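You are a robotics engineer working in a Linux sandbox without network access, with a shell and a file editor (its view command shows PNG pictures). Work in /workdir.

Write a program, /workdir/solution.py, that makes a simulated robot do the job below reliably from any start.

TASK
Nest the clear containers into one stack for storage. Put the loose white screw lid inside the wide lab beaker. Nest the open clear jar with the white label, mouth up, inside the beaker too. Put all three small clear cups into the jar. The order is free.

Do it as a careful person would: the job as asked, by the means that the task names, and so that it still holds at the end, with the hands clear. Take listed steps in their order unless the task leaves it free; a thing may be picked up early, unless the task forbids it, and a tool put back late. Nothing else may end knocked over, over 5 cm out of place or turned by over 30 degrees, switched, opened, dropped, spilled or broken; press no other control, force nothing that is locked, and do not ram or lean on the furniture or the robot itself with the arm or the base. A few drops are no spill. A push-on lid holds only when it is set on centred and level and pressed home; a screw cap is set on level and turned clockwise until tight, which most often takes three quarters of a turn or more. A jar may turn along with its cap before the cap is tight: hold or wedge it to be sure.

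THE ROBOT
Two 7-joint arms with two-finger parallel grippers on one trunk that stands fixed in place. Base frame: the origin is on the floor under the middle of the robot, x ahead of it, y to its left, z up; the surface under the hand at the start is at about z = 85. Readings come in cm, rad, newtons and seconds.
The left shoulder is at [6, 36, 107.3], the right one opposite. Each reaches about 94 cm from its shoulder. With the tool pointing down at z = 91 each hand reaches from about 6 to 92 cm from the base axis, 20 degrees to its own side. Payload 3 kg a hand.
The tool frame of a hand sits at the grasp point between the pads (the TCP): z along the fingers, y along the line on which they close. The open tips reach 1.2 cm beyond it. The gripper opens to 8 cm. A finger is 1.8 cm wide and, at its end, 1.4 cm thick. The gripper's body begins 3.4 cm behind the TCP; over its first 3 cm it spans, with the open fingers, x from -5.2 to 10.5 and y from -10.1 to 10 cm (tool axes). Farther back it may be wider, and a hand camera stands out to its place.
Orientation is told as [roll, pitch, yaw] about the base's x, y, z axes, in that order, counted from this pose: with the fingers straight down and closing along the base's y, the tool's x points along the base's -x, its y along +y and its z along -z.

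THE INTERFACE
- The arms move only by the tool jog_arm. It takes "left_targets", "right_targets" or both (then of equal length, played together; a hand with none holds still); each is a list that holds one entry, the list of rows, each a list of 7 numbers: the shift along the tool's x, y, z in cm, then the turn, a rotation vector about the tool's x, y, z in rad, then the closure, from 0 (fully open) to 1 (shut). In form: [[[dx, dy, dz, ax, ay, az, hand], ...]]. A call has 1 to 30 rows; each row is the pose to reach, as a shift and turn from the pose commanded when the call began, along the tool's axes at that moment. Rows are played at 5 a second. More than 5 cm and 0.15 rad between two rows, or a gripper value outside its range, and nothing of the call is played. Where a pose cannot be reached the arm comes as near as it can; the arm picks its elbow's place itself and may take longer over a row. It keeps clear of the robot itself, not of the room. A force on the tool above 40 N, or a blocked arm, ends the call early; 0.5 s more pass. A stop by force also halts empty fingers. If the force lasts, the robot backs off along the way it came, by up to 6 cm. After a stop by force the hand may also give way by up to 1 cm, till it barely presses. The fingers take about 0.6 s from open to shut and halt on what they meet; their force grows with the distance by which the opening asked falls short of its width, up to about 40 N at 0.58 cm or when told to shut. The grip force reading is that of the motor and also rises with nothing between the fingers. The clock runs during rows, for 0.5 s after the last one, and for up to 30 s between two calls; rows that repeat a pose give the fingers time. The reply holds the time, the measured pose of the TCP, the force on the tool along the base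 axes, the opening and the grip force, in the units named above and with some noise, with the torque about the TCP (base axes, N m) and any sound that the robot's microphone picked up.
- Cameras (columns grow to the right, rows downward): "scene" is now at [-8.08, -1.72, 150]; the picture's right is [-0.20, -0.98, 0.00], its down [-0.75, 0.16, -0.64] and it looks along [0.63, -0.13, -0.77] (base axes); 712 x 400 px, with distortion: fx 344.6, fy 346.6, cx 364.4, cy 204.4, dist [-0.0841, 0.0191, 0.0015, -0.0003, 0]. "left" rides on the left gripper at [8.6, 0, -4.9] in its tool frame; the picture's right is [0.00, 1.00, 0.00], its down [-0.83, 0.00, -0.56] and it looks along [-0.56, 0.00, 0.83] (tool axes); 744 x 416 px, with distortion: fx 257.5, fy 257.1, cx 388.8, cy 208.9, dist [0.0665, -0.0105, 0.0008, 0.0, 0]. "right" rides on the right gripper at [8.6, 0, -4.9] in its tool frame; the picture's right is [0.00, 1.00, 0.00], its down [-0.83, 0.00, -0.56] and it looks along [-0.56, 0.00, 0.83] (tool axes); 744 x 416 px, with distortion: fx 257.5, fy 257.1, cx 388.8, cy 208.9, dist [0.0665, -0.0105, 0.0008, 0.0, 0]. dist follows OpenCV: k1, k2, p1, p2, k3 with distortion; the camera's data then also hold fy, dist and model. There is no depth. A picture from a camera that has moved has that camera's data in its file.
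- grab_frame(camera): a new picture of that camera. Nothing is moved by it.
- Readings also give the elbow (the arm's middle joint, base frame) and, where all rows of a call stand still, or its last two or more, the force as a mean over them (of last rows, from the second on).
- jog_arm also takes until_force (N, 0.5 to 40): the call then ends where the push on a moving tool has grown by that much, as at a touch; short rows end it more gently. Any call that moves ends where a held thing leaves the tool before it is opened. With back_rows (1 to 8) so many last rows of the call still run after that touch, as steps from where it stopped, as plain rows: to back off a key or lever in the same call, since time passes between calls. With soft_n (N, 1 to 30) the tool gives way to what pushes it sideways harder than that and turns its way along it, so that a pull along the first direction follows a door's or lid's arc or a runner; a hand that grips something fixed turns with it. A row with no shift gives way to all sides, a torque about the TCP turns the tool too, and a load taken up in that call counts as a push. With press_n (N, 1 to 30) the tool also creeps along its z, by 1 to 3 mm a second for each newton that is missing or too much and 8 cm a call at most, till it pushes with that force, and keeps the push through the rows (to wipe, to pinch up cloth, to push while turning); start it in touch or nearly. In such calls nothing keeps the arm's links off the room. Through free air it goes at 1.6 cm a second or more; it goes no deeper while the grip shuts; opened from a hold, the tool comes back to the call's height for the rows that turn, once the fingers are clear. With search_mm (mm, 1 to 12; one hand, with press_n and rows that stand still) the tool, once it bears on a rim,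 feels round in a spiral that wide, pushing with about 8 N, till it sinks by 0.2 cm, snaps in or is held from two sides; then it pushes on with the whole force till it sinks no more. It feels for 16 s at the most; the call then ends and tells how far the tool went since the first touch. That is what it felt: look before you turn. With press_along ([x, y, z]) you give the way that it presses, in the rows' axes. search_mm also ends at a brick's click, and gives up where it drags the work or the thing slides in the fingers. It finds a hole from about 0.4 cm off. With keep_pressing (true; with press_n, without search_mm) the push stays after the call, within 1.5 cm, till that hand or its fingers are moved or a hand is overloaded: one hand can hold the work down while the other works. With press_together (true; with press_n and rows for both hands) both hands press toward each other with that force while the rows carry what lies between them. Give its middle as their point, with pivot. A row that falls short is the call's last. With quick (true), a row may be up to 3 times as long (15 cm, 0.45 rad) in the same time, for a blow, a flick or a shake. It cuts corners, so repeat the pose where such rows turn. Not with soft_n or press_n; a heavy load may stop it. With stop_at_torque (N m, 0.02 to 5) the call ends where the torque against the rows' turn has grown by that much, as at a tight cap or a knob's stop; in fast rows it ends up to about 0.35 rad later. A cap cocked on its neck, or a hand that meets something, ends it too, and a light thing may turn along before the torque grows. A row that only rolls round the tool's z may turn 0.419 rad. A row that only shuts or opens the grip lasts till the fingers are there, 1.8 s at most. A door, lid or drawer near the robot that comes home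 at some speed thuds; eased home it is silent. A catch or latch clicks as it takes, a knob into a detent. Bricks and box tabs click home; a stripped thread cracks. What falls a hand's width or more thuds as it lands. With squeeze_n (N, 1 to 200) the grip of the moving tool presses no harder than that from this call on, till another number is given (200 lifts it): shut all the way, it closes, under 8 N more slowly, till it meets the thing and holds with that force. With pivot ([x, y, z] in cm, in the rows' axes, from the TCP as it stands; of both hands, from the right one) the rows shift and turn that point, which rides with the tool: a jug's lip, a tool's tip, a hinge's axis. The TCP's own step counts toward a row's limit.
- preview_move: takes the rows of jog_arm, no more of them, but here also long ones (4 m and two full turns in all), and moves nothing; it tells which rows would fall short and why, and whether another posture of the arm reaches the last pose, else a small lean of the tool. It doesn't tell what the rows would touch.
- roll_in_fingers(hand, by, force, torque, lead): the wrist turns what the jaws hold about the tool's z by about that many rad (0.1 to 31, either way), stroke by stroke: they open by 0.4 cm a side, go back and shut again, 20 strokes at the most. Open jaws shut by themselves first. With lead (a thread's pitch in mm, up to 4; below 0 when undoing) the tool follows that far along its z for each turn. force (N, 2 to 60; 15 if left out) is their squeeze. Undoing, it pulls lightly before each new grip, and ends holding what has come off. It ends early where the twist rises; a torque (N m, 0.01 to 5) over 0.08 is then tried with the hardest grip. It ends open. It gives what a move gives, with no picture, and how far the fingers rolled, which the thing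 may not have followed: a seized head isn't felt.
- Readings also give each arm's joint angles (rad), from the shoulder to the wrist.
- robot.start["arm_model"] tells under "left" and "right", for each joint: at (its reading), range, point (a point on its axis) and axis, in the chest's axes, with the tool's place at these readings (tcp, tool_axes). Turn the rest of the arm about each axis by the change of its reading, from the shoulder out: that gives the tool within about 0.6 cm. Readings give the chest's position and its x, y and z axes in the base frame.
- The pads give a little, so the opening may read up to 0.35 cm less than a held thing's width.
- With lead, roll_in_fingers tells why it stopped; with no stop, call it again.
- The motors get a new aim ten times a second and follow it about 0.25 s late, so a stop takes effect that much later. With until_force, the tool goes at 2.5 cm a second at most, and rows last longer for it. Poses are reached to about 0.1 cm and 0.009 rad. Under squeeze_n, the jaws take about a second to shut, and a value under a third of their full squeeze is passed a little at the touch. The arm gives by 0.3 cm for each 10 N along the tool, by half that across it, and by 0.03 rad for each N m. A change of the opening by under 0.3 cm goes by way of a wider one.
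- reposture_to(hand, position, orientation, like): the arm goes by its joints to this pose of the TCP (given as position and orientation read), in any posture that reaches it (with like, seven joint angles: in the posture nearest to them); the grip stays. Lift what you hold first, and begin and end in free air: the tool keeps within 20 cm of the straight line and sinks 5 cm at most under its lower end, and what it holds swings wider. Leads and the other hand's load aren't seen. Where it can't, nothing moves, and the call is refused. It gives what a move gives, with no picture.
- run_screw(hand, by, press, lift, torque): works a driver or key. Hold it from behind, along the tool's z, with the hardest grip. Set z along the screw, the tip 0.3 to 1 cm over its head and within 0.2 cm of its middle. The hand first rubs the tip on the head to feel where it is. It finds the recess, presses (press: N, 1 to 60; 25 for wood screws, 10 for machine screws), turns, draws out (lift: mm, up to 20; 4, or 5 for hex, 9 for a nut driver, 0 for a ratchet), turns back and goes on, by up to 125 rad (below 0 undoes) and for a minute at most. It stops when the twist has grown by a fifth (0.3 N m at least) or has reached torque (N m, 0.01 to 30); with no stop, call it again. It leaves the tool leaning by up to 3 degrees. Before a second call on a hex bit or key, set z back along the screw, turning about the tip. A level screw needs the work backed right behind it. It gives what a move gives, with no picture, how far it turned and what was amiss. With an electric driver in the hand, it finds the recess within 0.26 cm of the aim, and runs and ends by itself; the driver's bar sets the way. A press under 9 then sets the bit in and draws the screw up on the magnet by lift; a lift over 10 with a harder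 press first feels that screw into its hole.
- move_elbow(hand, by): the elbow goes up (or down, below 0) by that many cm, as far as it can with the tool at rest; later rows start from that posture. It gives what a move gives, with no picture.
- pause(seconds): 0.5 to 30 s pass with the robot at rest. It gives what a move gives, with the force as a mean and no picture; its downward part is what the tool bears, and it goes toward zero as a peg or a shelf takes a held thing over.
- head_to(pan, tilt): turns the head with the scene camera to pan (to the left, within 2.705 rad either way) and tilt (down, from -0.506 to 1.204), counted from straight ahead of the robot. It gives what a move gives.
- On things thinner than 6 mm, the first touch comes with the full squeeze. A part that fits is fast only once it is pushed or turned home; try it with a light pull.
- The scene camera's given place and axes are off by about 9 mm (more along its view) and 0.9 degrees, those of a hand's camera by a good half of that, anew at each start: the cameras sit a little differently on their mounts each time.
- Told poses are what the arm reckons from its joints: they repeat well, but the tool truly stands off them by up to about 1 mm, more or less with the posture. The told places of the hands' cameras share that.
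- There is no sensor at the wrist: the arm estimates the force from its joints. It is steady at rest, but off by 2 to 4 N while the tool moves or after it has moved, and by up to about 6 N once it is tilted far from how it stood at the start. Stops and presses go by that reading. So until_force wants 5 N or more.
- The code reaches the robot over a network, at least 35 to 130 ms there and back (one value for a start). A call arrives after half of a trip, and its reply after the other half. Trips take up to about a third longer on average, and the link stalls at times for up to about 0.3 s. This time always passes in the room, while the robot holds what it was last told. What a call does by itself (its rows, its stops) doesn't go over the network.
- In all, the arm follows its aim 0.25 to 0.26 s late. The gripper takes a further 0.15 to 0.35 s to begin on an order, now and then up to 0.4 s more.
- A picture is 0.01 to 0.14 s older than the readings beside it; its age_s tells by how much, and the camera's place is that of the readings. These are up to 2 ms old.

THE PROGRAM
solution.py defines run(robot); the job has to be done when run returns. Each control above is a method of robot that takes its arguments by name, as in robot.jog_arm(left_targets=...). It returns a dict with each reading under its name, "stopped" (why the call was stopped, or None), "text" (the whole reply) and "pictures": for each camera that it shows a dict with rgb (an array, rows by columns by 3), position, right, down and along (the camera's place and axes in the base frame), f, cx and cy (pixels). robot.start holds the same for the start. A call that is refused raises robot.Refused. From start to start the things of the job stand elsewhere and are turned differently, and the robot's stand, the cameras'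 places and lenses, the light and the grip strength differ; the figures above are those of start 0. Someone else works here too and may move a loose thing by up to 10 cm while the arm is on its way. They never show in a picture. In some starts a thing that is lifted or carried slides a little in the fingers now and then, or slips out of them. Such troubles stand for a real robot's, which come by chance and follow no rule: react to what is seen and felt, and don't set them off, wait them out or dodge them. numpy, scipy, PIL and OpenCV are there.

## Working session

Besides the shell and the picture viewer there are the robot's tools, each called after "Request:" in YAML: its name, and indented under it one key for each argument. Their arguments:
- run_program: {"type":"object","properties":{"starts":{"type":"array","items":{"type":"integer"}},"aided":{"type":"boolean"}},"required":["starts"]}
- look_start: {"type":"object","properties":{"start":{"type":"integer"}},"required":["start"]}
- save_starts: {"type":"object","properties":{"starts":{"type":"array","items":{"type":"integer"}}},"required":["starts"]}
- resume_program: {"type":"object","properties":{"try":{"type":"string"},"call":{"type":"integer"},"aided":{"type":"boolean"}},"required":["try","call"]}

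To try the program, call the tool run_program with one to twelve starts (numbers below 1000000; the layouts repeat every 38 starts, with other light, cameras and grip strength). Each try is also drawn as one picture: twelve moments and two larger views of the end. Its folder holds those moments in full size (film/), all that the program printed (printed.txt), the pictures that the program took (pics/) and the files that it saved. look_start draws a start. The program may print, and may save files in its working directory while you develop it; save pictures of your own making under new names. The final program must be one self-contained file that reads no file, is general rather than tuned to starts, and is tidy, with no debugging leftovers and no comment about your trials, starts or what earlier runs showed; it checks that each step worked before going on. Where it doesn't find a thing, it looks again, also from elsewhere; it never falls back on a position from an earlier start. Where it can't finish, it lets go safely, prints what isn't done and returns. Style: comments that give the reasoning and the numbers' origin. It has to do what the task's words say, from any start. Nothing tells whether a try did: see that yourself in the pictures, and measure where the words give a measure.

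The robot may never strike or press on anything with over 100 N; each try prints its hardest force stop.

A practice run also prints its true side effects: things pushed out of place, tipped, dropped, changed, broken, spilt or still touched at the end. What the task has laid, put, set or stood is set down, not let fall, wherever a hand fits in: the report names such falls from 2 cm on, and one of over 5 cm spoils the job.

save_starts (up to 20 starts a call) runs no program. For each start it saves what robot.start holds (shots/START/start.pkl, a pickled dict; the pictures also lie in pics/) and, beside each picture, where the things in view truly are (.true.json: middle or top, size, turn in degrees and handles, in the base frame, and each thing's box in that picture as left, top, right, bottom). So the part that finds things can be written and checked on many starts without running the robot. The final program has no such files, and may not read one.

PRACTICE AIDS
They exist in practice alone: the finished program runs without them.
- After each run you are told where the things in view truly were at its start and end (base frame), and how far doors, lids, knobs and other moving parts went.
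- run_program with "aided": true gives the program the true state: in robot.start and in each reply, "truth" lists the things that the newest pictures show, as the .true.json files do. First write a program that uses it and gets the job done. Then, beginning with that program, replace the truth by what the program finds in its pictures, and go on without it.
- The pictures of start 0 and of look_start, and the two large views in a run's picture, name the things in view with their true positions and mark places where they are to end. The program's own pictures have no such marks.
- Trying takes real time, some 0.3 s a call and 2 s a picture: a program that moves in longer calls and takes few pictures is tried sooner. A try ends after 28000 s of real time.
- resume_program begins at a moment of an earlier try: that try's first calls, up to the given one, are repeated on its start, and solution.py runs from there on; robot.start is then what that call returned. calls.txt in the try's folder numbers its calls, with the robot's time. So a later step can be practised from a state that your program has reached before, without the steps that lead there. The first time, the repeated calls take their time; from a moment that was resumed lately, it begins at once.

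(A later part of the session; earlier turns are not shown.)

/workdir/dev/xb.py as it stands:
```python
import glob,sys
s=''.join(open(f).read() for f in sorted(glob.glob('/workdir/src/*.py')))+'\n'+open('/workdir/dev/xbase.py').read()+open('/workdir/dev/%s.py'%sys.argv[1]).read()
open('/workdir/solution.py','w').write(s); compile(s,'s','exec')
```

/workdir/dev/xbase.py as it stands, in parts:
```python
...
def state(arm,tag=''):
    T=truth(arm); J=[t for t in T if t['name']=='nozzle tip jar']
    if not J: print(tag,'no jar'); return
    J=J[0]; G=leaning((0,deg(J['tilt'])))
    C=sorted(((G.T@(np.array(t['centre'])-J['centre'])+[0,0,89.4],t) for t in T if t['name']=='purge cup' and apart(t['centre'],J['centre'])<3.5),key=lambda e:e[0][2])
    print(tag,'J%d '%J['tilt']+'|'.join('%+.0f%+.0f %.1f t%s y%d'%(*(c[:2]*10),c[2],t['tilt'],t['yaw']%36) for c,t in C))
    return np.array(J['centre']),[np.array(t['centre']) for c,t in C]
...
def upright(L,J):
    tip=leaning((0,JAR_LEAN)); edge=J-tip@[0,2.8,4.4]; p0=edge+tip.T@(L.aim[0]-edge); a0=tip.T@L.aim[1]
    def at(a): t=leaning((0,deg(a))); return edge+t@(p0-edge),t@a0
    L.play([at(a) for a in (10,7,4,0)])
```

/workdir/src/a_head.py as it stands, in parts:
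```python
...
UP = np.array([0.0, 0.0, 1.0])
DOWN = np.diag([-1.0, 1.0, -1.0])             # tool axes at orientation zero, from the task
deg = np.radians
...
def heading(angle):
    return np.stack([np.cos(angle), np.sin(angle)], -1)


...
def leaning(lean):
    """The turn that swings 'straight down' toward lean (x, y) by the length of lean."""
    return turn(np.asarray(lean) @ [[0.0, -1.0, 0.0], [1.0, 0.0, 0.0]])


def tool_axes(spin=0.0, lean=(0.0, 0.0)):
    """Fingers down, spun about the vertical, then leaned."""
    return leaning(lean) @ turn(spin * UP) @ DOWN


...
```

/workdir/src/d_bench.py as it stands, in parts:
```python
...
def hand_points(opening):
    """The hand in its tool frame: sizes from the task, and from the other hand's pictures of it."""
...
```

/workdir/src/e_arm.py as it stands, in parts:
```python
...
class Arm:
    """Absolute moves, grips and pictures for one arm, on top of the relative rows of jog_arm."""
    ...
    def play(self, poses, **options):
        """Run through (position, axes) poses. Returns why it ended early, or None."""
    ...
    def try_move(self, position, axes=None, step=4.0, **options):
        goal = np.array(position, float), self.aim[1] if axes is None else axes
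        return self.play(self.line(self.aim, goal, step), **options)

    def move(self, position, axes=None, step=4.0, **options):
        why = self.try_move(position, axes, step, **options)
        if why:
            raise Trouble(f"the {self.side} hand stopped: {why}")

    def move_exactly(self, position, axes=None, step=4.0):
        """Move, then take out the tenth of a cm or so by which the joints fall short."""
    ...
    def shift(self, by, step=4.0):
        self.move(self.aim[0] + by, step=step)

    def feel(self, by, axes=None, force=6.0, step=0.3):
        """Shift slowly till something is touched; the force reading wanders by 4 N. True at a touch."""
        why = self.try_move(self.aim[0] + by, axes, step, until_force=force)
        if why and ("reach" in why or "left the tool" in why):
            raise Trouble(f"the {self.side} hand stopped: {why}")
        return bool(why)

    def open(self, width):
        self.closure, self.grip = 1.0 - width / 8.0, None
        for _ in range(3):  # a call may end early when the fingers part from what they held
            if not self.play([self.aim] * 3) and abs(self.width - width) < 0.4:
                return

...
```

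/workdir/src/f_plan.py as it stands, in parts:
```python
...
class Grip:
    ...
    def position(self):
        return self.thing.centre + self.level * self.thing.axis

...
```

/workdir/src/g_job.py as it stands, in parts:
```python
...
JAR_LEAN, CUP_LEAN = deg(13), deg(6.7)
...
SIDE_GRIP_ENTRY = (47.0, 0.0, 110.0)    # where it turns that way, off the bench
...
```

Request:
resume_program:
  try: "057_start19"
  call: 308
  aided: true

```text
start 19: the program ran to its end; ended at 500 s after 37 calls; force stops 0; side effects: tip jar is still touched; picture: runs/063_start19/film.png
truly, at the start (base frame, cm): lid middle [61.0, -8.0, 85.7], turned -90.0 degrees; lab beaker middle [59.7, 13.4, 89.7], turned 7.0 degrees; nozzle tip jar middle [64.0, 3.2, 89.4], turned 157.0 degrees; purge cup middle [67.5, -7.4, 87.0], turned 6.0 degrees; purge cup middle [64.9, -25.1, 87.0], turned 107.0 degrees; purge cup middle [58.8, -26.1, 87.0], turned 69.0 degrees; nozzle tip middle [74.0, 19.5, 86.5], turned -90.0 degrees; nozzle tip middle [74.0, 16.0, 86.5], turned -90.0 degrees; nozzle tip middle [74.0, 23.0, 86.5], turned -90.0 degrees; nozzle tip middle [74.0, 12.5, 86.5], turned -90.0 degrees; sponge middle [76.0, -26.0, 86.6]; lid middle [86.0, -12.0, 97.3], turned -90.0 degrees; lab balance tare button middle [84.4, 26.0, 91.1], slid to -0.0 (shut 0.0, open 0.2); degreaser spray bottle trigger middle [93.0, -34.9, 103.0], turned to -0.0 degrees (shut 0.0, open 20.0)
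truly, at the end (base frame, cm): lab beaker middle [59.7, 13.4, 89.7], turned 7.0 degrees; nozzle tip jar middle [59.7, -3.0, 89.4], turned 75.0 degrees; purge cup middle [71.3, -10.6, 87.0], turned -146.0 degrees; purge cup middle [59.7, -3.6, 87.5], turned 111.0 degrees; purge cup middle [59.7, -3.1, 91.5], turned 19.0 degrees; sponge middle [76.0, -26.0, 86.6]; label printer middle [96.3, 5.5, 90.5], turned -90.0 degrees; printer power switch middle [97.5, 9.5, 97.0], turned to 90.0 degrees (shut 0.0, open 90.0); degreaser spray bottle middle [92.0, -32.0, 96.2], turned 110.0 degrees; degreaser spray bottle trigger middle [93.0, -34.9, 103.0], turned to -0.0 degrees (shut 0.0, open 20.0)
truly, parts that move: lab balance tare button slides from 0 (shut) to 2 (open) mm: -0 at the start, -0 to -0 on the way, -0 at the end; degreaser spray bottle trigger turns from 0 (shut) to 20 (open) degrees: -0 at the start, -0 to -0 on the way, -0 at the end; printer power switch turns from 0 (shut) to 90 (open) degrees: 90 at the start, 90 to 90 on the way, 90 at the end; lab balance side door slides from 0 (shut) to 108 (open) mm: 0 at the start, 0 to 0 on the way, 0 at the end
start J13 +0-6 87.6 t8 y3|-3-0 91.6 t16 y16
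up J0 -1-6 87.6 t5 y3|-3+1 91.5 t7 y15
in False depth 2.23 f[0. 0. 1.] J0 +0-6 87.5 t5 y5|-3+1 91.5 t9 y14
r0.45 a180 None f[ 3. -1. -1.] J0 +1-6 87.5 t4 y5|-2+2 91.5 t9 y14
r0.45 a225 None f[ 1.  2. -1.] J0 +1-6 87.5 t4 y5|-2+2 91.5 t8 y14
r0.45 a270 None f[-2.  3. -1.] J0 +1-6 87.5 t4 y5|-1+0 91.5 t5 y15
r0.45 a315 None f[-6.  2. -1.] J0 +1-6 87.5 t4 y5|-1+0 91.5 t3 y16
r0.45 a0 None f[-5.  1.  0.] J0 +1-5 87.5 t3 y5|-1+0 91.5 t2 y16
r0.45 a90 None f[ 1. -2. -1.] J0 +1-6 87.5 t4 y5|-1+0 91.5 t2 y16
r0.7 a180 None f[ 6.  0. -2.] J0 +1-5 87.5 t4 y5|-1+0 91.5 t2 y16
r0.7 a225 None f[ 3.  4. -1.] J0 +1-6 87.5 t3 y5|-1-1 91.5 t2 y16
r0.7 a270 None f[-1.  3. -1.] J0 +1-6 87.5 t3 y4|+0-1 91.5 t2 y17
r0.7 a315 None f[-5.  1.  1.] J0 +1-6 87.5 t3 y4|+1-1 91.5 t2 y18
r0.7 a0 None f[-4.  1. -0.] J0 +1-6 87.5 t3 y4|+1-1 91.5 t2 y18
r0.7 a90 None f[ 1. -5.  0.] J0 +0-5 87.5 t3 y4|+0+0 91.5 t1 y19
out J0 +0-6 87.5 t2 y3|+0-1 91.5 t1 y19
```

```bash
cd /workdir && cat > dev/y6.py <<'E'
def run(robot):
    L,R=Arm(robot,'left'),Arm(robot,'right'); L.closure=1.0; R.closure=1-R.width/8
    R.shift(3*UP); J,C=state(R,'start'); upright(L,J); J,C=state(R,'up'); mouth=J+4.4*UP
    ax=tool_axes(deg(180)); R.move(J+12*UP,ax); R.open(4.0); c=mouth+ax[:,1]*2.0   # pad plane on the axis
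    R.move_exactly(c+2*UP+[0,-1.0,0]); t=R.feel(-3.5*UP,step=0.3); c[2]=R.aim[0][2]; state(R,'in %s depth %.2f f%s'%(t,mouth[2]-R.position[2]+1.2,R.force.round()))
    for x,y in ((0,1.3),(0,1.5),(0,1.7),(0,1.1),(0.3,1.5),(-0.3,1.5),(0,1.0)):
        why=R.try_move(c+[x,-y,0]); state(R,'%s %s (%.2f) %s f%s'%(x,y,(c-R.position)[1],why,R.force.round()))
    R.shift(5*UP,step=1.5); state(R,'out')
E
python3 dev/xb.py y6
```

```text
(no output)
```

Request:
resume_program:
  try: "057_start19"
  call: 308
  aided: true

```text
start 19: the program ran to its end; ended at 496 s after 27 calls; force stops 0; side effects: tip jar is still touched; picture: runs/064_start19/film.png
truly, at the start (base frame, cm): lid middle [61.0, -8.0, 85.7], turned -90.0 degrees; lab beaker middle [59.7, 13.4, 89.7], turned 7.0 degrees; nozzle tip jar middle [64.0, 3.2, 89.4], turned 157.0 degrees; purge cup middle [67.5, -7.4, 87.0], turned 6.0 degrees; purge cup middle [64.9, -25.1, 87.0], turned 107.0 degrees; purge cup middle [58.8, -26.1, 87.0], turned 69.0 degrees; nozzle tip middle [74.0, 19.5, 86.5], turned -90.0 degrees; nozzle tip middle [74.0, 16.0, 86.5], turned -90.0 degrees; nozzle tip middle [74.0, 23.0, 86.5], turned -90.0 degrees; nozzle tip middle [74.0, 12.5, 86.5], turned -90.0 degrees; sponge middle [76.0, -26.0, 86.6]; lid middle [86.0, -12.0, 97.3], turned -90.0 degrees; lab balance tare button middle [84.4, 26.0, 91.1], slid to -0.0 (shut 0.0, open 0.2); degreaser spray bottle trigger middle [93.0, -34.9, 103.0], turned to -0.0 degrees (shut 0.0, open 20.0)
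truly, at the end (base frame, cm): lab beaker middle [59.7, 13.4, 89.7], turned 7.0 degrees; nozzle tip jar middle [59.7, -3.0, 89.4], turned 75.0 degrees; purge cup middle [71.3, -10.6, 87.0], turned -146.0 degrees; purge cup middle [59.9, -3.5, 87.4], turned 105.0 degrees; purge cup middle [59.7, -3.1, 91.5], turned 12.0 degrees; sponge middle [76.0, -26.0, 86.6]; label printer middle [96.3, 5.5, 90.5], turned -90.0 degrees; printer power switch middle [97.5, 9.5, 97.0], turned to 90.0 degrees (shut 0.0, open 90.0); degreaser spray bottle middle [92.0, -32.0, 96.2], turned 110.0 degrees; degreaser spray bottle trigger middle [93.0, -34.9, 103.0], turned to -0.0 degrees (shut 0.0, open 20.0)
truly, parts that move: lab balance tare button slides from 0 (shut) to 2 (open) mm: -0 at the start, -0 to -0 on the way, -0 at the end; degreaser spray bottle trigger turns from 0 (shut) to 20 (open) degrees: -0 at the start, -0 to -0 on the way, -0 at the end; printer power switch turns from 0 (shut) to 90 (open) degrees: 90 at the start, 90 to 90 on the way, 90 at the end; lab balance side door slides from 0 (shut) to 108 (open) mm: 0 at the start, 0 to 0 on the way, 0 at the end
start J13 +0-6 87.6 t8 y3|-3-0 91.6 t16 y16
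up J0 -1-6 87.5 t5 y3|-3+1 91.5 t7 y15
in True depth 2.06 f[-0.  0. -1.] J0 +2-5 87.5 t2 y2|-1+2 91.5 t7 y13
0 1.3 (1.22) None f[-2.  7. -0.] J0 +2-5 87.5 t1 y1|-1+1 91.5 t6 y12
0 1.5 (1.35) None f[-3.  8. -0.] J0 +2-5 87.5 t1 y1|-1+1 91.5 t5 y11
0 1.7 (1.48) None f[-2. 11. -1.] J0 +1-5 87.5 t1 y1|-2+1 91.5 t5 y11
0 1.1 (1.15) None f[-2.  3.  0.] J0 +1-5 87.4 t1 y1|-2+1 91.4 t5 y11
0.3 1.5 (1.31) None f[-7.  8.  0.] J0 +2-4 87.4 t1 y1|+0+1 91.5 t4 y11
-0.3 1.5 (1.44) None f[2. 7. 0.] J0 +1-4 87.4 t1 y0|-1+1 91.5 t4 y11
0 1.0 (1.13) None f[-1.  2.  1.] J0 +1-5 87.4 t1 y0|-1+1 91.4 t4 y11
out J0 +2-5 87.4 t1 y33|+0-1 91.5 t2 y12
```

```bash
cd /workdir && cat >> dev/xbase.py <<'E'
def release(L):
    L.open(8.0); L.shift(np.array([-11,0,2.]),step=2); L.move(SIDE_GRIP_ENTRY); L.move([45,38,120],DOWN)
def fpose(mouth,spin,depth,lean=(0,0),pad=0.95,op=4.0,piv=0.):
    ax=tool_axes(deg(spin),deg(np.array(lean,float))); return mouth-piv*UP+ax@[0,op/2+pad,depth-piv-1.2],ax
E
cat > dev/y7.py <<'E'
def run(robot):
    L,R=Arm(robot,'left'),Arm(robot,'right'); L.closure=1.0; R.closure=1-R.width/8
    R.shift(3*UP); J,C=state(R,'start'); upright(L,J); release(L); J,C=state(R,'up'); mouth=J+4.4*UP
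    R.move(J+12*UP,tool_axes(0)); R.open(4.0)
    R.move_exactly(*fpose(mouth,0,-1)); t=R.feel(-4.2*UP,step=0.3); d=mouth[2]-R.position[2]+1.2; state(R,'in %s depth %.2f f%s'%(t,d,R.force.round()))
    d-=0.35; R.move(*fpose(mouth,0,d))
    for amp in (10,16):
      for a in (270,315,0,45,90,135,180,225):
        why=R.try_move(*fpose(mouth,0,d,amp*heading(deg(a)),piv=0.3)); state(R,'%s %s %s f%s'%(amp,a,why,R.force.round()))
    R.move(*fpose(mouth,0,d)); R.shift(5*UP,step=1.5); state(R,'out')
E
python3 dev/xb.py y7
```

```text
(no output)
```

Request:
resume_program:
  try: "057_start19"
  call: 308
  aided: true

```text
start 19: the program ran to its end; ended at 512 s after 50 calls; force stops 0; side effects: none; picture: runs/065_start19/film.png
truly, at the start (base frame, cm): lid middle [61.0, -8.0, 85.7], turned -90.0 degrees; lab beaker middle [59.7, 13.4, 89.7], turned 7.0 degrees; nozzle tip jar middle [64.0, 3.2, 89.4], turned 157.0 degrees; purge cup middle [67.5, -7.4, 87.0], turned 6.0 degrees; purge cup middle [64.9, -25.1, 87.0], turned 107.0 degrees; purge cup middle [58.8, -26.1, 87.0], turned 69.0 degrees; nozzle tip middle [74.0, 19.5, 86.5], turned -90.0 degrees; nozzle tip middle [74.0, 16.0, 86.5], turned -90.0 degrees; nozzle tip middle [74.0, 23.0, 86.5], turned -90.0 degrees; nozzle tip middle [74.0, 12.5, 86.5], turned -90.0 degrees; sponge middle [76.0, -26.0, 86.6]; lid middle [86.0, -12.0, 97.3], turned -90.0 degrees; lab balance tare button middle [84.4, 26.0, 91.1], slid to -0.0 (shut 0.0, open 0.2); degreaser spray bottle trigger middle [93.0, -34.9, 103.0], turned to -0.0 degrees (shut 0.0, open 20.0)
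truly, at the end (base frame, cm): lab beaker middle [59.8, 14.3, 89.7], turned 8.0 degrees; nozzle tip jar middle [59.8, -1.2, 89.4], turned 125.0 degrees; purge cup middle [71.3, -10.6, 87.0], turned -146.0 degrees; purge cup middle [60.3, -1.3, 87.4], turned 159.0 degrees; purge cup middle [59.5, -1.2, 91.5], turned 64.0 degrees; nozzle tip middle [74.0, 12.5, 86.5], turned -90.0 degrees; nozzle tip middle [74.0, 16.0, 86.5], turned -90.0 degrees; nozzle tip middle [74.0, 19.5, 86.5], turned -90.0 degrees; nozzle tip middle [74.0, 23.0, 86.5], turned -90.0 degrees; alcohol bottle middle [86.0, -12.0, 91.4], turned -90.0 degrees; sponge middle [76.0, -26.0, 86.6]; lab balance tare button middle [84.4, 26.0, 91.1], slid to -0.0 (shut 0.0, open 0.2); label printer middle [96.3, 5.5, 90.5], turned -90.0 degrees; printer power switch middle [97.5, 9.5, 97.0], turned to 90.0 degrees (shut 0.0, open 90.0); lot card middle [67.0, 50.0, 85.0], turned -86.0 degrees; lab balance side door middle [96.3, 21.9, 104.2], slid to 0.0 (shut 0.0, open 10.8)
truly, parts that move: lab balance tare button slides from 0 (shut) to 2 (open) mm: -0 at the start, -0 to -0 on the way, -0 at the end; degreaser spray bottle trigger turns from 0 (shut) to 20 (open) degrees: -0 at the start, -0 to -0 on the way, -0 at the end; printer power switch turns from 0 (shut) to 90 (open) degrees: 90 at the start, 90 to 90 on the way, 90 at the end; lab balance side door slides from 0 (shut) to 108 (open) mm: 0 at the start, 0 to 0 on the way, 0 at the end
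start J13 +0-6 87.6 t8 y3|-3-0 91.6 t16 y16
up J0 -1-6 87.5 t5 y3|-3+1 91.5 t8 y15
in False depth 2.97 f[-0.  1.  3.] J0 +0-6 87.5 t6 y3|-2+1 91.5 t8 y15
10 270 None f[ 1. -0.  3.] J0 +0-6 87.6 t6 y3|-2+0 91.5 t8 y15
10 315 None f[ 2. -0. -1.] J1 -1-5 87.6 t5 y3|-3+1 91.5 t8 y15
10 0 None f[1. 0. 1.] J5 +1-7 87.6 t4 y4|-4+2 91.5 t7 y16
10 45 None f[1. 1. 0.] J7 +2-6 87.6 t4 y9|-4+1 91.4 t8 y21
10 90 None f[ 0.  1. -1.] J7 +3-7 87.6 t6 y11|-5+2 91.5 t6 y23
10 135 None f[ 1.  1. -1.] J6 +3-6 87.6 t5 y13|-4+1 91.4 t6 y25
10 180 None f[ 1.  1. -2.] J0 +2-5 87.5 t4 y20|-3+0 91.5 t8 y32
10 225 None f[ 0.  1. -2.] J0 +2-5 87.5 t4 y20|-3+0 91.5 t8 y33
16 270 None f[ 1.  0. -2.] J0 +2-6 87.5 t4 y21|-3+0 91.5 t8 y33
16 315 None f[ 0.  1. -1.] J0 +2-5 87.5 t3 y20|-3+1 91.5 t9 y32
16 0 None f[-0.  0.  1.] J8 +4-6 87.6 t6 y24|-5+2 91.4 t7 y0
16 45 None f[0. 0. 2.] J11 +6-5 87.6 t10 y31|-6+1 91.4 t9 y8
16 90 None f[ 1.  1. -2.] J11 +6-4 87.5 t11 y2|-6+1 91.4 t9 y15
16 135 None f[ 1.  0. -1.] J11 +5-3 87.5 t10 y10|-4-0 91.4 t12 y23
16 180 None f[ 0.  1. -2.] J13 +6-1 87.5 t12 y16|-4+1 91.4 t12 y28
16 225 None f[ 0.  0. -3.] J17 +4-1 87.4 t16 y16|-3+0 91.5 t18 y27
out J0 +5-1 87.4 t1 y15|-3+0 91.5 t8 y28
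```

```bash
cd /workdir && for r in 014_start0 016_start0 019_start0 022_start0 024_start0 026_start38 028_start76; do echo "== $r"; head -c 1300 runs/$r/printed.txt | cut -c1-150; done; cat dev/e24.py | cut -c1-170
```

```text
== 014_start0
above t= 45.9 [62.94, 15.6, 98.29] 2.66 n 63.0 15.6 89.4 0/-175.0 | p 63.0 15.6 94.8 0/102.0 | p 63.0 15.6 92.0 0/36.0
touch F=0.5 t= 47.5 [62.99, 15.65, 97.89] 2.66 n 63.0 15.6 89.4 0/-175.0 | p 63.0 15.6 94.7 0/102.0 | p 63.0 15.6 92.0 0/36.0
turn 4 F=2.3 t= 48.8 [63.0, 15.63, 97.86] 2.66 n 63.0 15.6 89.4 0/-172.0 | p 63.0 15.6 94.7 0/106.0 | p 63.0 15.6 92.0 0/39.0
turn 8 F=3.8 t= 50.0 [63.01, 15.58, 97.86] 2.66 n 63.0 15.5 89.4 0/-168.0 | p 63.0 15.5 94.7 0/110.0 | p 63.0 15.5 92.0 0/43.0
turn 12 F=3.4 t= 51.3 [63.02, 15.56, 97.85] 2.66 n 63.0 15.5 89.4 0/-165.0 | p 63.0 15.5 94.7 0/113.0 | p 63.0 15.5 92.0 0/46.0
turn 16 F=4.9 t= 52.5 [63.01, 15.57, 97.84] 2.66 n 63.1 15.5 89.4 0/-161.0 | p 63.0 15.5 94.7 0/117.0 | p 63.0 15.5 92.0 0/50.0
turn 20 F=4.9 t= 53.8 [63.03, 15.67, 97.82] 2.66 n 63.1 15.6 89.4 0/-158.0 | p 63.1 15.6 94.6 0/120.0 | p 63.1 15.6 92.0 0/53.0
turn 24 F=5.0 t= 55.2 [63.01, 15.62, 97.8] 2.67 n 63.0 15.6 89.4 0/-154.0 | p 63.0 15.5 94.6 0/125.0 | p 63.0 15.5 92.0 0/57.0
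turn 28 F=5.3 t= 56.5 [63.0, 15.58, 97.81] 2.66 n 63.0 15.5 89.4 0/-150.0 | p 63.0 15.5 94.6 0/128.0 | p 63.0 15.5 92.0 0/61.0
turn 32 F=4.2 t= 57.7 [63.0, 15.6, 97.81] 2.66 n 63.0 15.5 89.4 0/-146.0 | p 63.0 15.5 94.6 0/132.0 | p 63.0 15.5 92.0 0/65.0
turn 36 F=5.3 t= 59.0 [62.97, 15.61, 9
== 016_start0
touch 24.1 [63.03, 15.57, 94.98] [0.0, -0.003, -0.246] F [-0.8, -0.1, 1.3] w 3.75 gf 4.6
low t= 25.6 [62.97, 15.69, 94.98] 3.75 n 63.0 15.6 89.4 0/-174.0 | p 63.0 15.7 92.3 1/90.0
released t= 27.1 [62.96, 15.69, 94.98] 4.35 n 63.0 15.6 89.4 0/-174.0 | p 63.0 15.7 91.8 2/82.0
regrip t= 31.3 [62.98, 15.71, 95.05] 0.0 n 63.3 13.7 89.4 0/-161.0 | p 63.3 13.8 91.8 3/96.0
end t= 32.6 [62.97, 15.58, 101.89] 0.0 n 63.3 13.7 89.4 0/-161.0 | p 63.3 13.8 91.8 3/96.0
== 019_start0
 t= 54.0 [70.88, 13.05, 95.54] 6.4 p 70.9 13.1 87.0 0/-77.0
 t= 62.0 [62.99, 15.57, 104.02] 3.49 n 63.5 16.4 89.4 0/-177.0 | p 62.9 15.6 101.0 2/-72.0 | p 63.4 16.4 94.3 7/107.0 | p 63.6 16.6 91.9 5/34.0
above t= 63.6 [63.57, 16.46, 101.8] 3.49 n 63.5 16.4 89.4 0/-177.0 | p 63.5 16.4 98.8 2/-73.0 | p 63.4 16.4 94.3 7/107.0 | p 63.6 16.6 91.9 5/34.0
nested t= 65.4 [63.45, 16.41, 100.11] 3.49 n 63.1 16.1 89.4 0/-178.0 | p 63.4 16.4 97.1 2/-72.0 | p 63.2 16.1 93.7 9/105.0 | p 62.9 15.9 91.3 10/33.0
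== 022_start0
tilt f=[0.9, 1.6, 0.5] t= 74.7 [62.98, 16.39, 99.68] 3.58 n 63.0 15.7 89.4 1/-175.0 | p 63.0 16.1 97.1 6/-77.0 | p 63.0 15.8 94.5 6/107.0 | p 63.0 15.
f=[0.2, -0.1, 0.5] t= 77.0 [62.98, 16.39, 99.01] 3.58 n 62.9 15.6 89.4 0/-175.0 | p 63.0 16.1 96.4 7/-76.0 | p 62.9 15.7 93.8 9/108.0 | p 62.9 15.3 91
f=[-0.9, 1.3, 1.7] t= 79.2 [63.0, 16.33, 98.24] 3.58 n 62.9 15.6 89.4 0/-175.0 | p 63.0 16.0 95.6 7/-76.0 | p 63.0 15.7 93.1 5/108.0 | p 62.9 15.5 90.
f=[-0.4, 1.4, -0.7] t= 81.5 [63.02, 16.27, 97.34] 3.58 n 62.9 15.7 89.4 1/-175.0 | p 63.0 15.9 94.8 7/-76.0 | p 63.0 15.8 92.0 1/104.0 | p 62.9 15.2 8
f=[0.0, 2.0, 2.1] t= 83.7 [63.01, 16.08, 97.04] 3.57 n 63.0 15.6 89.4 1/-175.0 | p 63.0 15.8 94.5 5/-75.0 | p 63.0 15.7 92.0 0/104.0 | p 62.9 15.2 87.
f=[0.5, 1.7, 4.1] t= 86.0 [63.03, 16.07, 96.93] 3.55 n 63.0 15.7 89.4 1/-173.0 | p 63.0 15.9 94.4 4/-74.0 | p 63.0 15.8 92.0 0/106.0 | p 63.0 15.3 87.
f=[-1.8, 1.1, 2.0] t= 88.9 [63.04, 16.11, 96.82] 3.52 n 63.0 15.8 89.4 1/-173.0 | p 63.0 15.9 94.3 2/-73.0 | p 63.0 15.9 92.0 0/106.0 | p 62.9 15.4 87
f=[-1.5, -0.2, 2.1] t= 91.1 [63.05, 16.1, 96.78] 3.54 n 62.9 15.8 89.4 0/-173.0 | p 63.0 16.0 94.3 2/-73.0 | p 63.0 15.9 92.0 0/106.0 | p 62.9 15.4 87
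f=[0.0, 0.7, 3.3] 
== 024_start0
rel t= 23.0 [62.96, 15.64, 97.02] 5.14 n 63.0 15.6 89.4 0/-175.0 | p 63.1 15.6 92.0 2/105.0
  tip 93.6 f=[-0.5, 0.4, 6.3] t= 28.9 [63.01, 17.99, 95.08] 1.56 n 63.0 15.6 89.4 0/-175.0 | p 63.0 15.5 92.0 2/105.0
  tip 93.2 f=[-1.4, 0.0, 11.1] t= 31.0 [63.03, 18.11, 94.8] 1.57 n 63.0 15.7 89.4 1/-175.0 | p 63.0 15.4 91.9 9/105.0
  tip 92.8 f=[-1.3, -0.5, 21.0] t= 33.4 [63.08, 18.16, 94.76] 1.57 n 63.1 15.7 89.4 1/-175.0 | p 63.1 15.4 91.9 10/105.0
  out t= 35.3 [62.94, 17.69, 96.2] 1.57 n 62.9 15.4 89.4 0/-175.0 | p 62.9 15.1 91.8 10/105.0
 t= 40.5 [72.97, -13.23, 95.63] 6.36 p 72.9 -13.2 87.0 0/37.0
 t= 50.6 [63.0, 15.64, 102.2] 3.64 n 62.9 15.4 89.4 0/-175.0 | p 62.9 15.1 91.8 10/105.0 | p 63.0 15.8 99.8 4/36.0
rel t= 57.4 [62.93, 15.3, 96.25] 5.25 n 62.9 15.3 89.4 0/-173.0 | p 62.9 15.0 91.8 9/107.0 | p 62.9 15.4 94.3 9/36.0
  tip 93.6 f=[0.3, -1.1, 20.7] t= 64.1 [63.04, 17.72, 95.57] 3.84 n 63.1 16.3 89.7 12/-174.0 | p 63.3 16.6 92.0 16/108.0 | p 63.2 17.3 94.2 17/35.0
  out t= 65.9 [62.7, 17.63, 96.24] 3.83 n 62.7 16.4 90.3 9/-174.0 | p 62.9 16.6 92.6 15/108.0 | p 62.9 17.2 94.9 16/35.0
== 026_start38
put [62.98, 15.67, 103.98] n 63.0 15.6 89.4 0/-175.0 | p 63.0 15.7 92.0 2/-87.0
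STOP stopped in row 6 (right hand): the held thing left the tool; the commanded pose is now the measured one
Traceback (most recent call last):
  File "solution.py", line 78, in run
    bring('right',[72.9,-13.2],97.9); bring('right',[72.5,-24.1],100.6)
    ~~~~~^^^^^^^^^^^^^^^^^^^^^^^^^^^
  File "solution.py", line 70, in bring
    a=b.pick(a,89.7,R,sq=8); b.move(h,[*a,104],R); b.move(h,[*J,104],Rs)
                                      ^^^^^^^^
TypeError: Value after * must be an iterable, not NoneType
== 028_start76
put z100.90 n+0+0 89.4 0/-175 | p+0+0 91.9 1/-73
in z97.78 n+0+0 89.4 0/-175 | p+0+0 91.9 1/-73 | p+1+0 95.2 0/23
F 12/0.015 f=7.2 z96.97 n+0+0 89.4 1/-175 | p+0+0 91.9 1/-73 | p+0+0 94.3 0/24
F 12/0.015 f=12.0 z96.84 n+0+0 89.4 0/-175 | p+0+0 91.9 0/-74 | p+0+0 94.3 0/24
F 12/0.015 f=13.7 z96.85 n+0+0 89.4 0/-176 | p+0+0 91.9 0/-74 | p+0+0 94.3 0/24
F 16/0.015 f=17.8 z96.83 n+0+0 89.4 0/-176 | p+0-1 91.9 0/-74 | p+0+0 94.3 0/25
F 20/0.015 f=19.8 z96.84 n+0+0 89.4 0/-176 | p+1+0 91.9 0/-74 | p+1+0 94.3 0/25
F 20/0.030 f=18.0 z96.46 n+0+0 89.4 0/-175 | p+0+0 92.0 1/-73 | p+0+0 94.3 1/26
F 20/0.030 f=20.8 z96.24 n+0+0 89.4 0/-175 | p+1+0 92.0 0/-73 | p+0+0 94.3 1/26
F 20/0.030 f=17.5 z95.93 n+0+0 89.4 0/-175 | p+0+0 92.0 1/-73 | p+0+0 94.3 1/26
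F 20/0.030 f=19.7 z95.69 n+0+0 89.4 0/-175 | p+0+0 92.0 0/-73 | p+0+0 94.3 0/26
F 20/0.030 f=18.2 z95.69 n+0+0 89.4 0/-175 | p+1+0 92.0 0/-73 | p+0+0 94.3 0/26
F 20/0.045 f=20.7 z95.56 n+0+0 89.4 0/-175 | p+0+0 92.0 1/-73 | p+0+0 94.2 1/27
F 20/0.045 f=16.7 z95.15 n+0+0 89.4 0/-176 | p+0-1 92.0 0/-74 | p+0-1 94.2 0/27
end z100.17 n+0+0 89.4 0/-176 | p+0+0 92.0 0/-74 | p+0+0 94.3 0/28
in z98.98 n+0+0 89.8 34/-173 | p-4+14 92.0 33/-73 | p-8+27 94.0 33/28 | p+1-3 96.4 3/101
F 12/0.015 f=11.9 z98.76 n+0+0 89.8 37/-172 | p-5+16 91.9 36/-73 | p-10
def run(robot):
    b=Bot(robot); R=toolR()
    rng=np.random.default_rng(int(robot.start['pictures']['scene']['rgb'].sum()))
    J=np.array([63,15.6])
    def bring(h,a,z,sq):
        nonlocal J
        b.h=h; Rs=toolR(spin=rng.uniform(-.3,.3))
        b.move([*a,104],R,step=4.5)
        for k in range(4):
            a=b.pick(a,89.65,R,sq=sq); b.move([*a,91],R,step=.3)
            if b.w()<3: continue
            b.move([*a,100],R,step=1.5)
            if b.w()<3: continue
            b.move([*J,100.5],Rs)
            if b.w()<3: continue
            J=b.near(J,89.4,'nozzle tip jar'); b.go([*J,z],Rs)
            if b.w()>3: break
        J=b.near(J,89.4,'nozzle tip jar'); b.go([*J,z],Rs)
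    def wob(amp,N=8):
        rows=[]
        for i in range(1,N+1):
            a=i*np.pi/3; m=amp*min(1,(N-i))
            rows.append([0,0,0,float(m*np.cos(a)),float(m*np.sin(a)),0,1.])
        return rows
    def push(zend):
        F=12; amp=.015; zl=1e9
        for k in range(14):
            z=b.z()
            if zl-z<.12:
                if F<20: F+=4
                else: amp+=.015
                if amp>.065: break
            zl=z
            r=b.jog(wob(amp),press_n=F,pivot=[0,0,float(z-93.5)]); b.pr('F %s/%.3f f=%s'%(F,amp,b.f()[2],))
            if b.z()<zend: break
        b.down(b.z()+.3); b.hand(.35); b.down(101); b.pr('end')
    b.move([60,-25,117],R)
    bring('left',[70.9,13.1],99,8); b.down(95.15,step=.5); b.hand(.35); b.down(101); b.pr('put'); b.move([52,40,118],R,step=4.5)
    bring('right',[72.9,-13.2],99.2,20); b.down(97.8,step=.3); b.pr('in'); push(95.25)
    bring('right',[72.5,-24.1],99.2,20); b.down(97.8,step=.3); b.pr('in'); push(95.25)
```

```bash
cd /workdir && cat > dev/y8.py <<'E'
def run(robot):
    L,R=Arm(robot,'left'),Arm(robot,'right'); L.closure=1.0; R.closure=1-R.width/8
    R.shift(3*UP); J,C=state(R,'start'); R.move(J+[4,-8,22],tool_axes(deg(90)))
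    tip=leaning((0,JAR_LEAN)); edge=J-tip@[0,2.8,4.4]; p0=edge+tip.T@(L.aim[0]-edge); a0=tip.T@L.aim[1]
    def at(a):
        t=leaning((0,deg(a))); p=edge+t@(p0-edge); ax=t@a0
        pts=p+hand_points(5.4)@ax.T; low=pts[pts[:,0]>55.0][:,2].min(); return p+max(0,85.4-low)*UP,ax
    a=13
    for top in (35,50,65):
        print(L.play([at(x) for x in np.arange(a,top+1,5)]),L.position); state(R,'lean %d'%top)
        L.play([at(x) for x in np.arange(top,12,-5)]+[at(13)]); state(R,'back')
    L.play([at(x) for x in (9,5,0)]); state(R,'up')
E
python3 dev/xb.py y8
```

```text
(no output)
```

Request:
resume_program:
  try: "057_start19"
  call: 308
  aided: true

```text
start 19: the program ran to its end; ended at 492 s after 17 calls; force stops 0; side effects: tip jar is still touched; picture: runs/066_start19/film.png
truly, at the start (base frame, cm): lid middle [61.0, -8.0, 85.7], turned -90.0 degrees; lab beaker middle [59.7, 13.4, 89.7], turned 7.0 degrees; nozzle tip jar middle [64.0, 3.2, 89.4], turned 157.0 degrees; purge cup middle [67.5, -7.4, 87.0], turned 6.0 degrees; purge cup middle [64.9, -25.1, 87.0], turned 107.0 degrees; purge cup middle [58.8, -26.1, 87.0], turned 69.0 degrees; nozzle tip middle [74.0, 19.5, 86.5], turned -90.0 degrees; nozzle tip middle [74.0, 16.0, 86.5], turned -90.0 degrees; nozzle tip middle [74.0, 23.0, 86.5], turned -90.0 degrees; nozzle tip middle [74.0, 12.5, 86.5], turned -90.0 degrees; sponge middle [76.0, -26.0, 86.6]; lid middle [86.0, -12.0, 97.3], turned -90.0 degrees; lab balance tare button middle [84.4, 26.0, 91.1], slid to -0.0 (shut 0.0, open 0.2); degreaser spray bottle trigger middle [93.0, -34.9, 103.0], turned to -0.0 degrees (shut 0.0, open 20.0)
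truly, at the end (base frame, cm): lab beaker middle [59.7, 13.4, 89.7], turned 7.0 degrees; nozzle tip jar middle [59.6, -3.0, 89.4], turned 75.0 degrees; purge cup middle [71.3, -10.6, 87.0], turned -146.0 degrees; purge cup middle [59.7, -3.5, 87.6], turned 114.0 degrees; purge cup middle [59.4, -2.8, 91.5], turned 14.0 degrees; nozzle tip middle [74.0, 12.5, 86.5], turned -90.0 degrees; nozzle tip middle [74.0, 16.0, 86.5], turned -90.0 degrees; lid middle [86.0, -12.0, 97.3], turned -90.0 degrees; nozzle tip middle [74.0, 19.5, 86.5], turned -90.0 degrees; alcohol bottle middle [86.0, -12.0, 91.4], turned -90.0 degrees; sponge middle [76.0, -26.0, 86.6]; nozzle tip middle [74.0, 23.0, 86.5], turned -90.0 degrees; white print button middle [94.0, 3.5, 96.6], slid to -0.0 (shut 0.0, open 0.4); degreaser spray bottle trigger middle [93.0, -34.9, 103.0], turned to -0.0 degrees (shut 0.0, open 20.0); degreaser spray bottle middle [92.0, -32.0, 96.2], turned 110.0 degrees; label printer middle [96.3, 5.5, 90.5], turned -90.0 degrees
truly, parts that move: lab balance tare button slides from 0 (shut) to 2 (open) mm: -0 at the start, -0 to -0 on the way, -0 at the end; degreaser spray bottle trigger turns from 0 (shut) to 20 (open) degrees: -0 at the start, -0 to -0 on the way, -0 at the end; printer power switch turns from 0 (shut) to 90 (open) degrees: 90 at the start, 90 to 90 on the way, 90 at the end; white print button slides from 0 (shut) to 4 (open) mm: -0 at the start, -0 to -0 on the way, -0 at the end
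start J13 +0-6 87.6 t8 y3|-3-0 91.6 t16 y16
None [59.68 -6.44 92.62]
lean 35 J33 +0-6 87.5 t28 y7|-3+1 91.5 t36 y17
back J13 +0-6 87.6 t8 y7|-3+1 91.5 t18 y16
None [59.68 -7.98 94.24]
lean 50 J48 +0-6 87.5 t43 y13|-3+1 91.5 t51 y15
back J13 +0-5 87.6 t8 y6|-3+2 91.5 t19 y16
None [59.62 -9.36 95.33]
lean 65 J63 +0-5 87.6 t57 y21|-3+2 91.5 t67 y12
back J13 +0-5 87.6 t8 y6|-3+2 91.5 t19 y15
up J0 +1-5 87.6 t5 y6|-2+2 91.5 t9 y14
```

```bash
cd /workdir && ls . src dev && wc -l src/*.py && cat dev/build.py && cat src/a_head.py src/b_view.py
```

```text
.:
dev
pics
runs
shots
solution.py
src
start0
tools_list.py
v

dev:
aid.py
base.py
base2.py
build.py
cam.py
e1.py
e10.py
e11.py
e12.py
e13.py
e14.py
e15.py
e16.py
e17.py
e18.py
e19.py
e2.py
e20.py
e21.py
e22.py
e23.py
e24.py
e25.py
e26.py
e27.py
e28.py
e29.py
e3.py
e30.py
e31.py
e32.py
e33.py
e34.py
e35.py
e36.py
e37.py
e38.py
e39.py
e4.py
e40.py
e41.py
e5.py
e6.py
e7.py
e8.py
e9.py
hooks.py
kin.py
lay.py
lean.py
lean2.py
mont.py
off.py
offjob.py
shim.py
st.py
sub.py
t1.py
t10.py
t11.py
t12.py
t13.py
t14.py
t15.py
t2.py
t3.py
t4.py
t5.py
t6.py
t7.py
t8.py
t9.py
two.py
x1.py
xb.py
xbase.py
y1.py
y2.py
y3.py
y4.py
y5.py
y6.py
y7.py
y8.py

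src:
a_head.py
b_view.py
c_things.py
d_bench.py
e_arm.py
f_plan.py
g_job.py
   71 src/a_head.py
   84 src/b_view.py
  188 src/c_things.py
   92 src/d_bench.py
  128 src/e_arm.py
   89 src/f_plan.py
  512 src/g_job.py
 1164 total
import glob,sys
s=''.join(open(f).read() for f in sorted(glob.glob('/workdir/src/*.py')))
if len(sys.argv)>1: s+='\nHOOKS=%r\n'%''.join(open('/workdir/dev/%s.py'%h).read() for h in sys.argv[1:])+open('/workdir/dev/shim.py').read()
open('/workdir/solution.py','w').write(s); compile(s,'s','exec')
"""Nest the clear containers: lid into the beaker, three cups into the jar, jar into the beaker.

Lengths are in cm and angles in rad, in the base frame unless said otherwise.
"""
import itertools
from dataclasses import dataclass, field, replace
from functools import cached_property

import cv2
import numpy as np
from scipy import ndimage, optimize
from scipy.spatial.transform import Rotation

BENCH = 85.0                                  # height of the bench top, from the task
UP = np.array([0.0, 0.0, 1.0])
DOWN = np.diag([-1.0, 1.0, -1.0])             # tool axes at orientation zero, from the task
deg = np.radians


class Trouble(Exception):
    """A step did not work out; a fresh look and another try may help."""


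# ---------------------------------------------------------------- geometry

def turn(vector):
    return Rotation.from_rotvec(vector).as_matrix()


def unit(vector):
    return vector / np.linalg.norm(vector, axis=-1, keepdims=True)


def wrap(angle, period=2 * np.pi):
    return (angle + period / 2) % period - period / 2


def heading(angle):
    return np.stack([np.cos(angle), np.sin(angle)], -1)


def apart(a, b):
    """Distance over the bench, without the height."""
    return np.linalg.norm(np.asarray(a)[..., :2] - np.asarray(b)[..., :2], axis=-1)


def grid(xs, ys, step, z):
    """A table of points over the given ranges; the first index runs along x."""
    x, y = np.meshgrid(*(np.arange(low, high + step / 2, step) for low, high in (xs, ys)), indexing="ij")
    return np.stack([x, y, np.full_like(x, z)], -1)


def leaning(lean):
    """The turn that swings 'straight down' toward lean (x, y) by the length of lean."""
    return turn(np.asarray(lean) @ [[0.0, -1.0, 0.0], [1.0, 0.0, 0.0]])


def tool_axes(spin=0.0, lean=(0.0, 0.0)):
    """Fingers down, spun about the vertical, then leaned."""
    return leaning(lean) @ turn(spin * UP) @ DOWN


def spin_and_lean(axes):
    """The inverse of tool_axes; also for a stack of axes."""
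    fingers = axes[..., 2]
    toward = np.arctan2(fingers[..., 1], fingers[..., 0])
    lean = np.arccos(np.clip(-fingers[..., 2], -1, 1))[..., None] * heading(toward)
    closing = (np.swapaxes(leaning(lean), -1, -2) @ axes)[..., 1]
    return np.arctan2(-closing[..., 0], closing[..., 1]), lean


# ---------------------------------------------------------------- pictures

@dataclass
class Camera:
    """What is learned about one hand camera: how it really sits, and how it sees the mat."""
    error: np.ndarray = field(default_factory=lambda: np.zeros(6))  # shift and turn, in its own axes
    mat: np.ndarray = None                                          # the mat's blueness and greenness
    landmarks: list = field(default_factory=list)                   # (thing, views) to work the error out from

    def place(self, told):
        position, axes = told
        return position + axes @ self.error[:3], axes @ turn(self.error[3:])


class View:
    """One picture of a hand camera, with its geometry."""

    def __init__(self, picture, camera, tcp, tool, opening):
        self.camera = camera
        self.lens = [float(picture[key]) for key in ("f", "fy", "cx", "cy")]
        self.distortion = [float(value) for value in picture["dist"]]
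        axes = Rotation.from_matrix(np.array([picture[key] for key in ("right", "down", "along")]).T)
        self.told = np.array(picture["position"], float), axes.as_matrix()

        # In logarithms, light and shade change the brightness but not the two colour measures.
        light = np.log(cv2.GaussianBlur(picture["rgb"].astype(np.float32), (0, 0), 0.7) + 2.0)
        # The hand's own fingers, drawn a little fat, are blanked out.
        fingers = np.zeros(light.shape[:2], np.uint8)
        for side in (-1, 1):
            corners = [(x * half, side * (opening / 2 + y), z)
                       for z, half, back in ((1.5, 1.2, 1.8), (-3.4, 1.5, 3.2))
                       for x in (-1, 1) for y in (-0.3, back)]
            outline = np.stack(self.pixels(tcp + np.array(corners) @ tool.T, 3.0), -1)
            cv2.fillConvexPoly(fingers, cv2.convexHull(outline.astype(np.int32)), 1)
        light[fingers > 0] = np.nan
        red, green, blue = light.transpose(2, 0, 1)
        self.brightness = (red + green + blue) / 3
        self.blueness = cv2.GaussianBlur(blue - red, (0, 0), 0.7)
        self.greenness = cv2.GaussianBlur(green - (blue + red) / 2, (0, 0), 0.7)

    @property
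    def position(self):
        return self.camera.place(self.told)[0]

    def pixels(self, points, widest=1.8):
        """Columns and rows of points. Those behind the camera or far outside land off the picture."""
        position, axes = self.camera.place(self.told)
        local = (points - position).astype(np.float32) @ axes.astype(np.float32)
        depth = np.maximum(local[..., 2], 1e-3)
        x, y = (np.clip(local[..., i] / depth, -widest, widest) for i in (0, 1))
        k1, k2, p1, p2, k3 = self.distortion
        square = x * x + y * y
        held = np.minimum(square, 3.5)  # the polynomial holds only out to the picture's corners
        radial = 1 + held * (k1 + held * (k2 + held * k3))
        fx, fy, cx, cy = self.lens
        return (fx * (x * radial + 2 * p1 * x * y + p2 * (square + 2 * x * x)) + cx,
                fy * (y * radial + 2 * p2 * x * y + p1 * (square + 2 * y * y)) + cy)

    def read(self, image, points):
        """An image's values at a table of points; NaN outside the picture and behind the fingers."""
        return cv2.remap(image, *self.pixels(points), cv2.INTER_LINEAR,
                         borderMode=cv2.BORDER_CONSTANT, borderValue=np.nan)

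    @cached_property
    def paleness(self):
        """0 on the blue mat, about 0.4 through a clear cup and 1 on white or grey things."""
        return (np.float32(self.camera.mat[0]) - self.blueness) / np.float32(0.36)

    @cached_property
    def bare(self):
        """1 where the mat is seen, 0 elsewhere. Black plastic can match its hue, but is far darker."""
        hue = (np.abs(self.paleness) < 0.22) & (np.abs(self.greenness - self.camera.mat[1]) < 0.06)
        level = np.median(self.brightness[hue]) if hue.any() else 0.0
        mask = (hue & (np.abs(self.brightness - level) < 0.6)).astype(np.uint8)
        return cv2.morphologyEx(cv2.medianBlur(mask, 3), cv2.MORPH_OPEN, np.ones((3, 3))).astype(np.float32)


def learn_mat(camera, views):
    """The mat is what most of the bench in front of the robot shows."""
    bench = grid((68, 84), (-25, 30), 0.5, BENCH)
    camera.mat = np.array([np.nanmedian([view.read(getattr(view, name), bench) for view in views])
                           for name in ("blueness", "greenness")])
```

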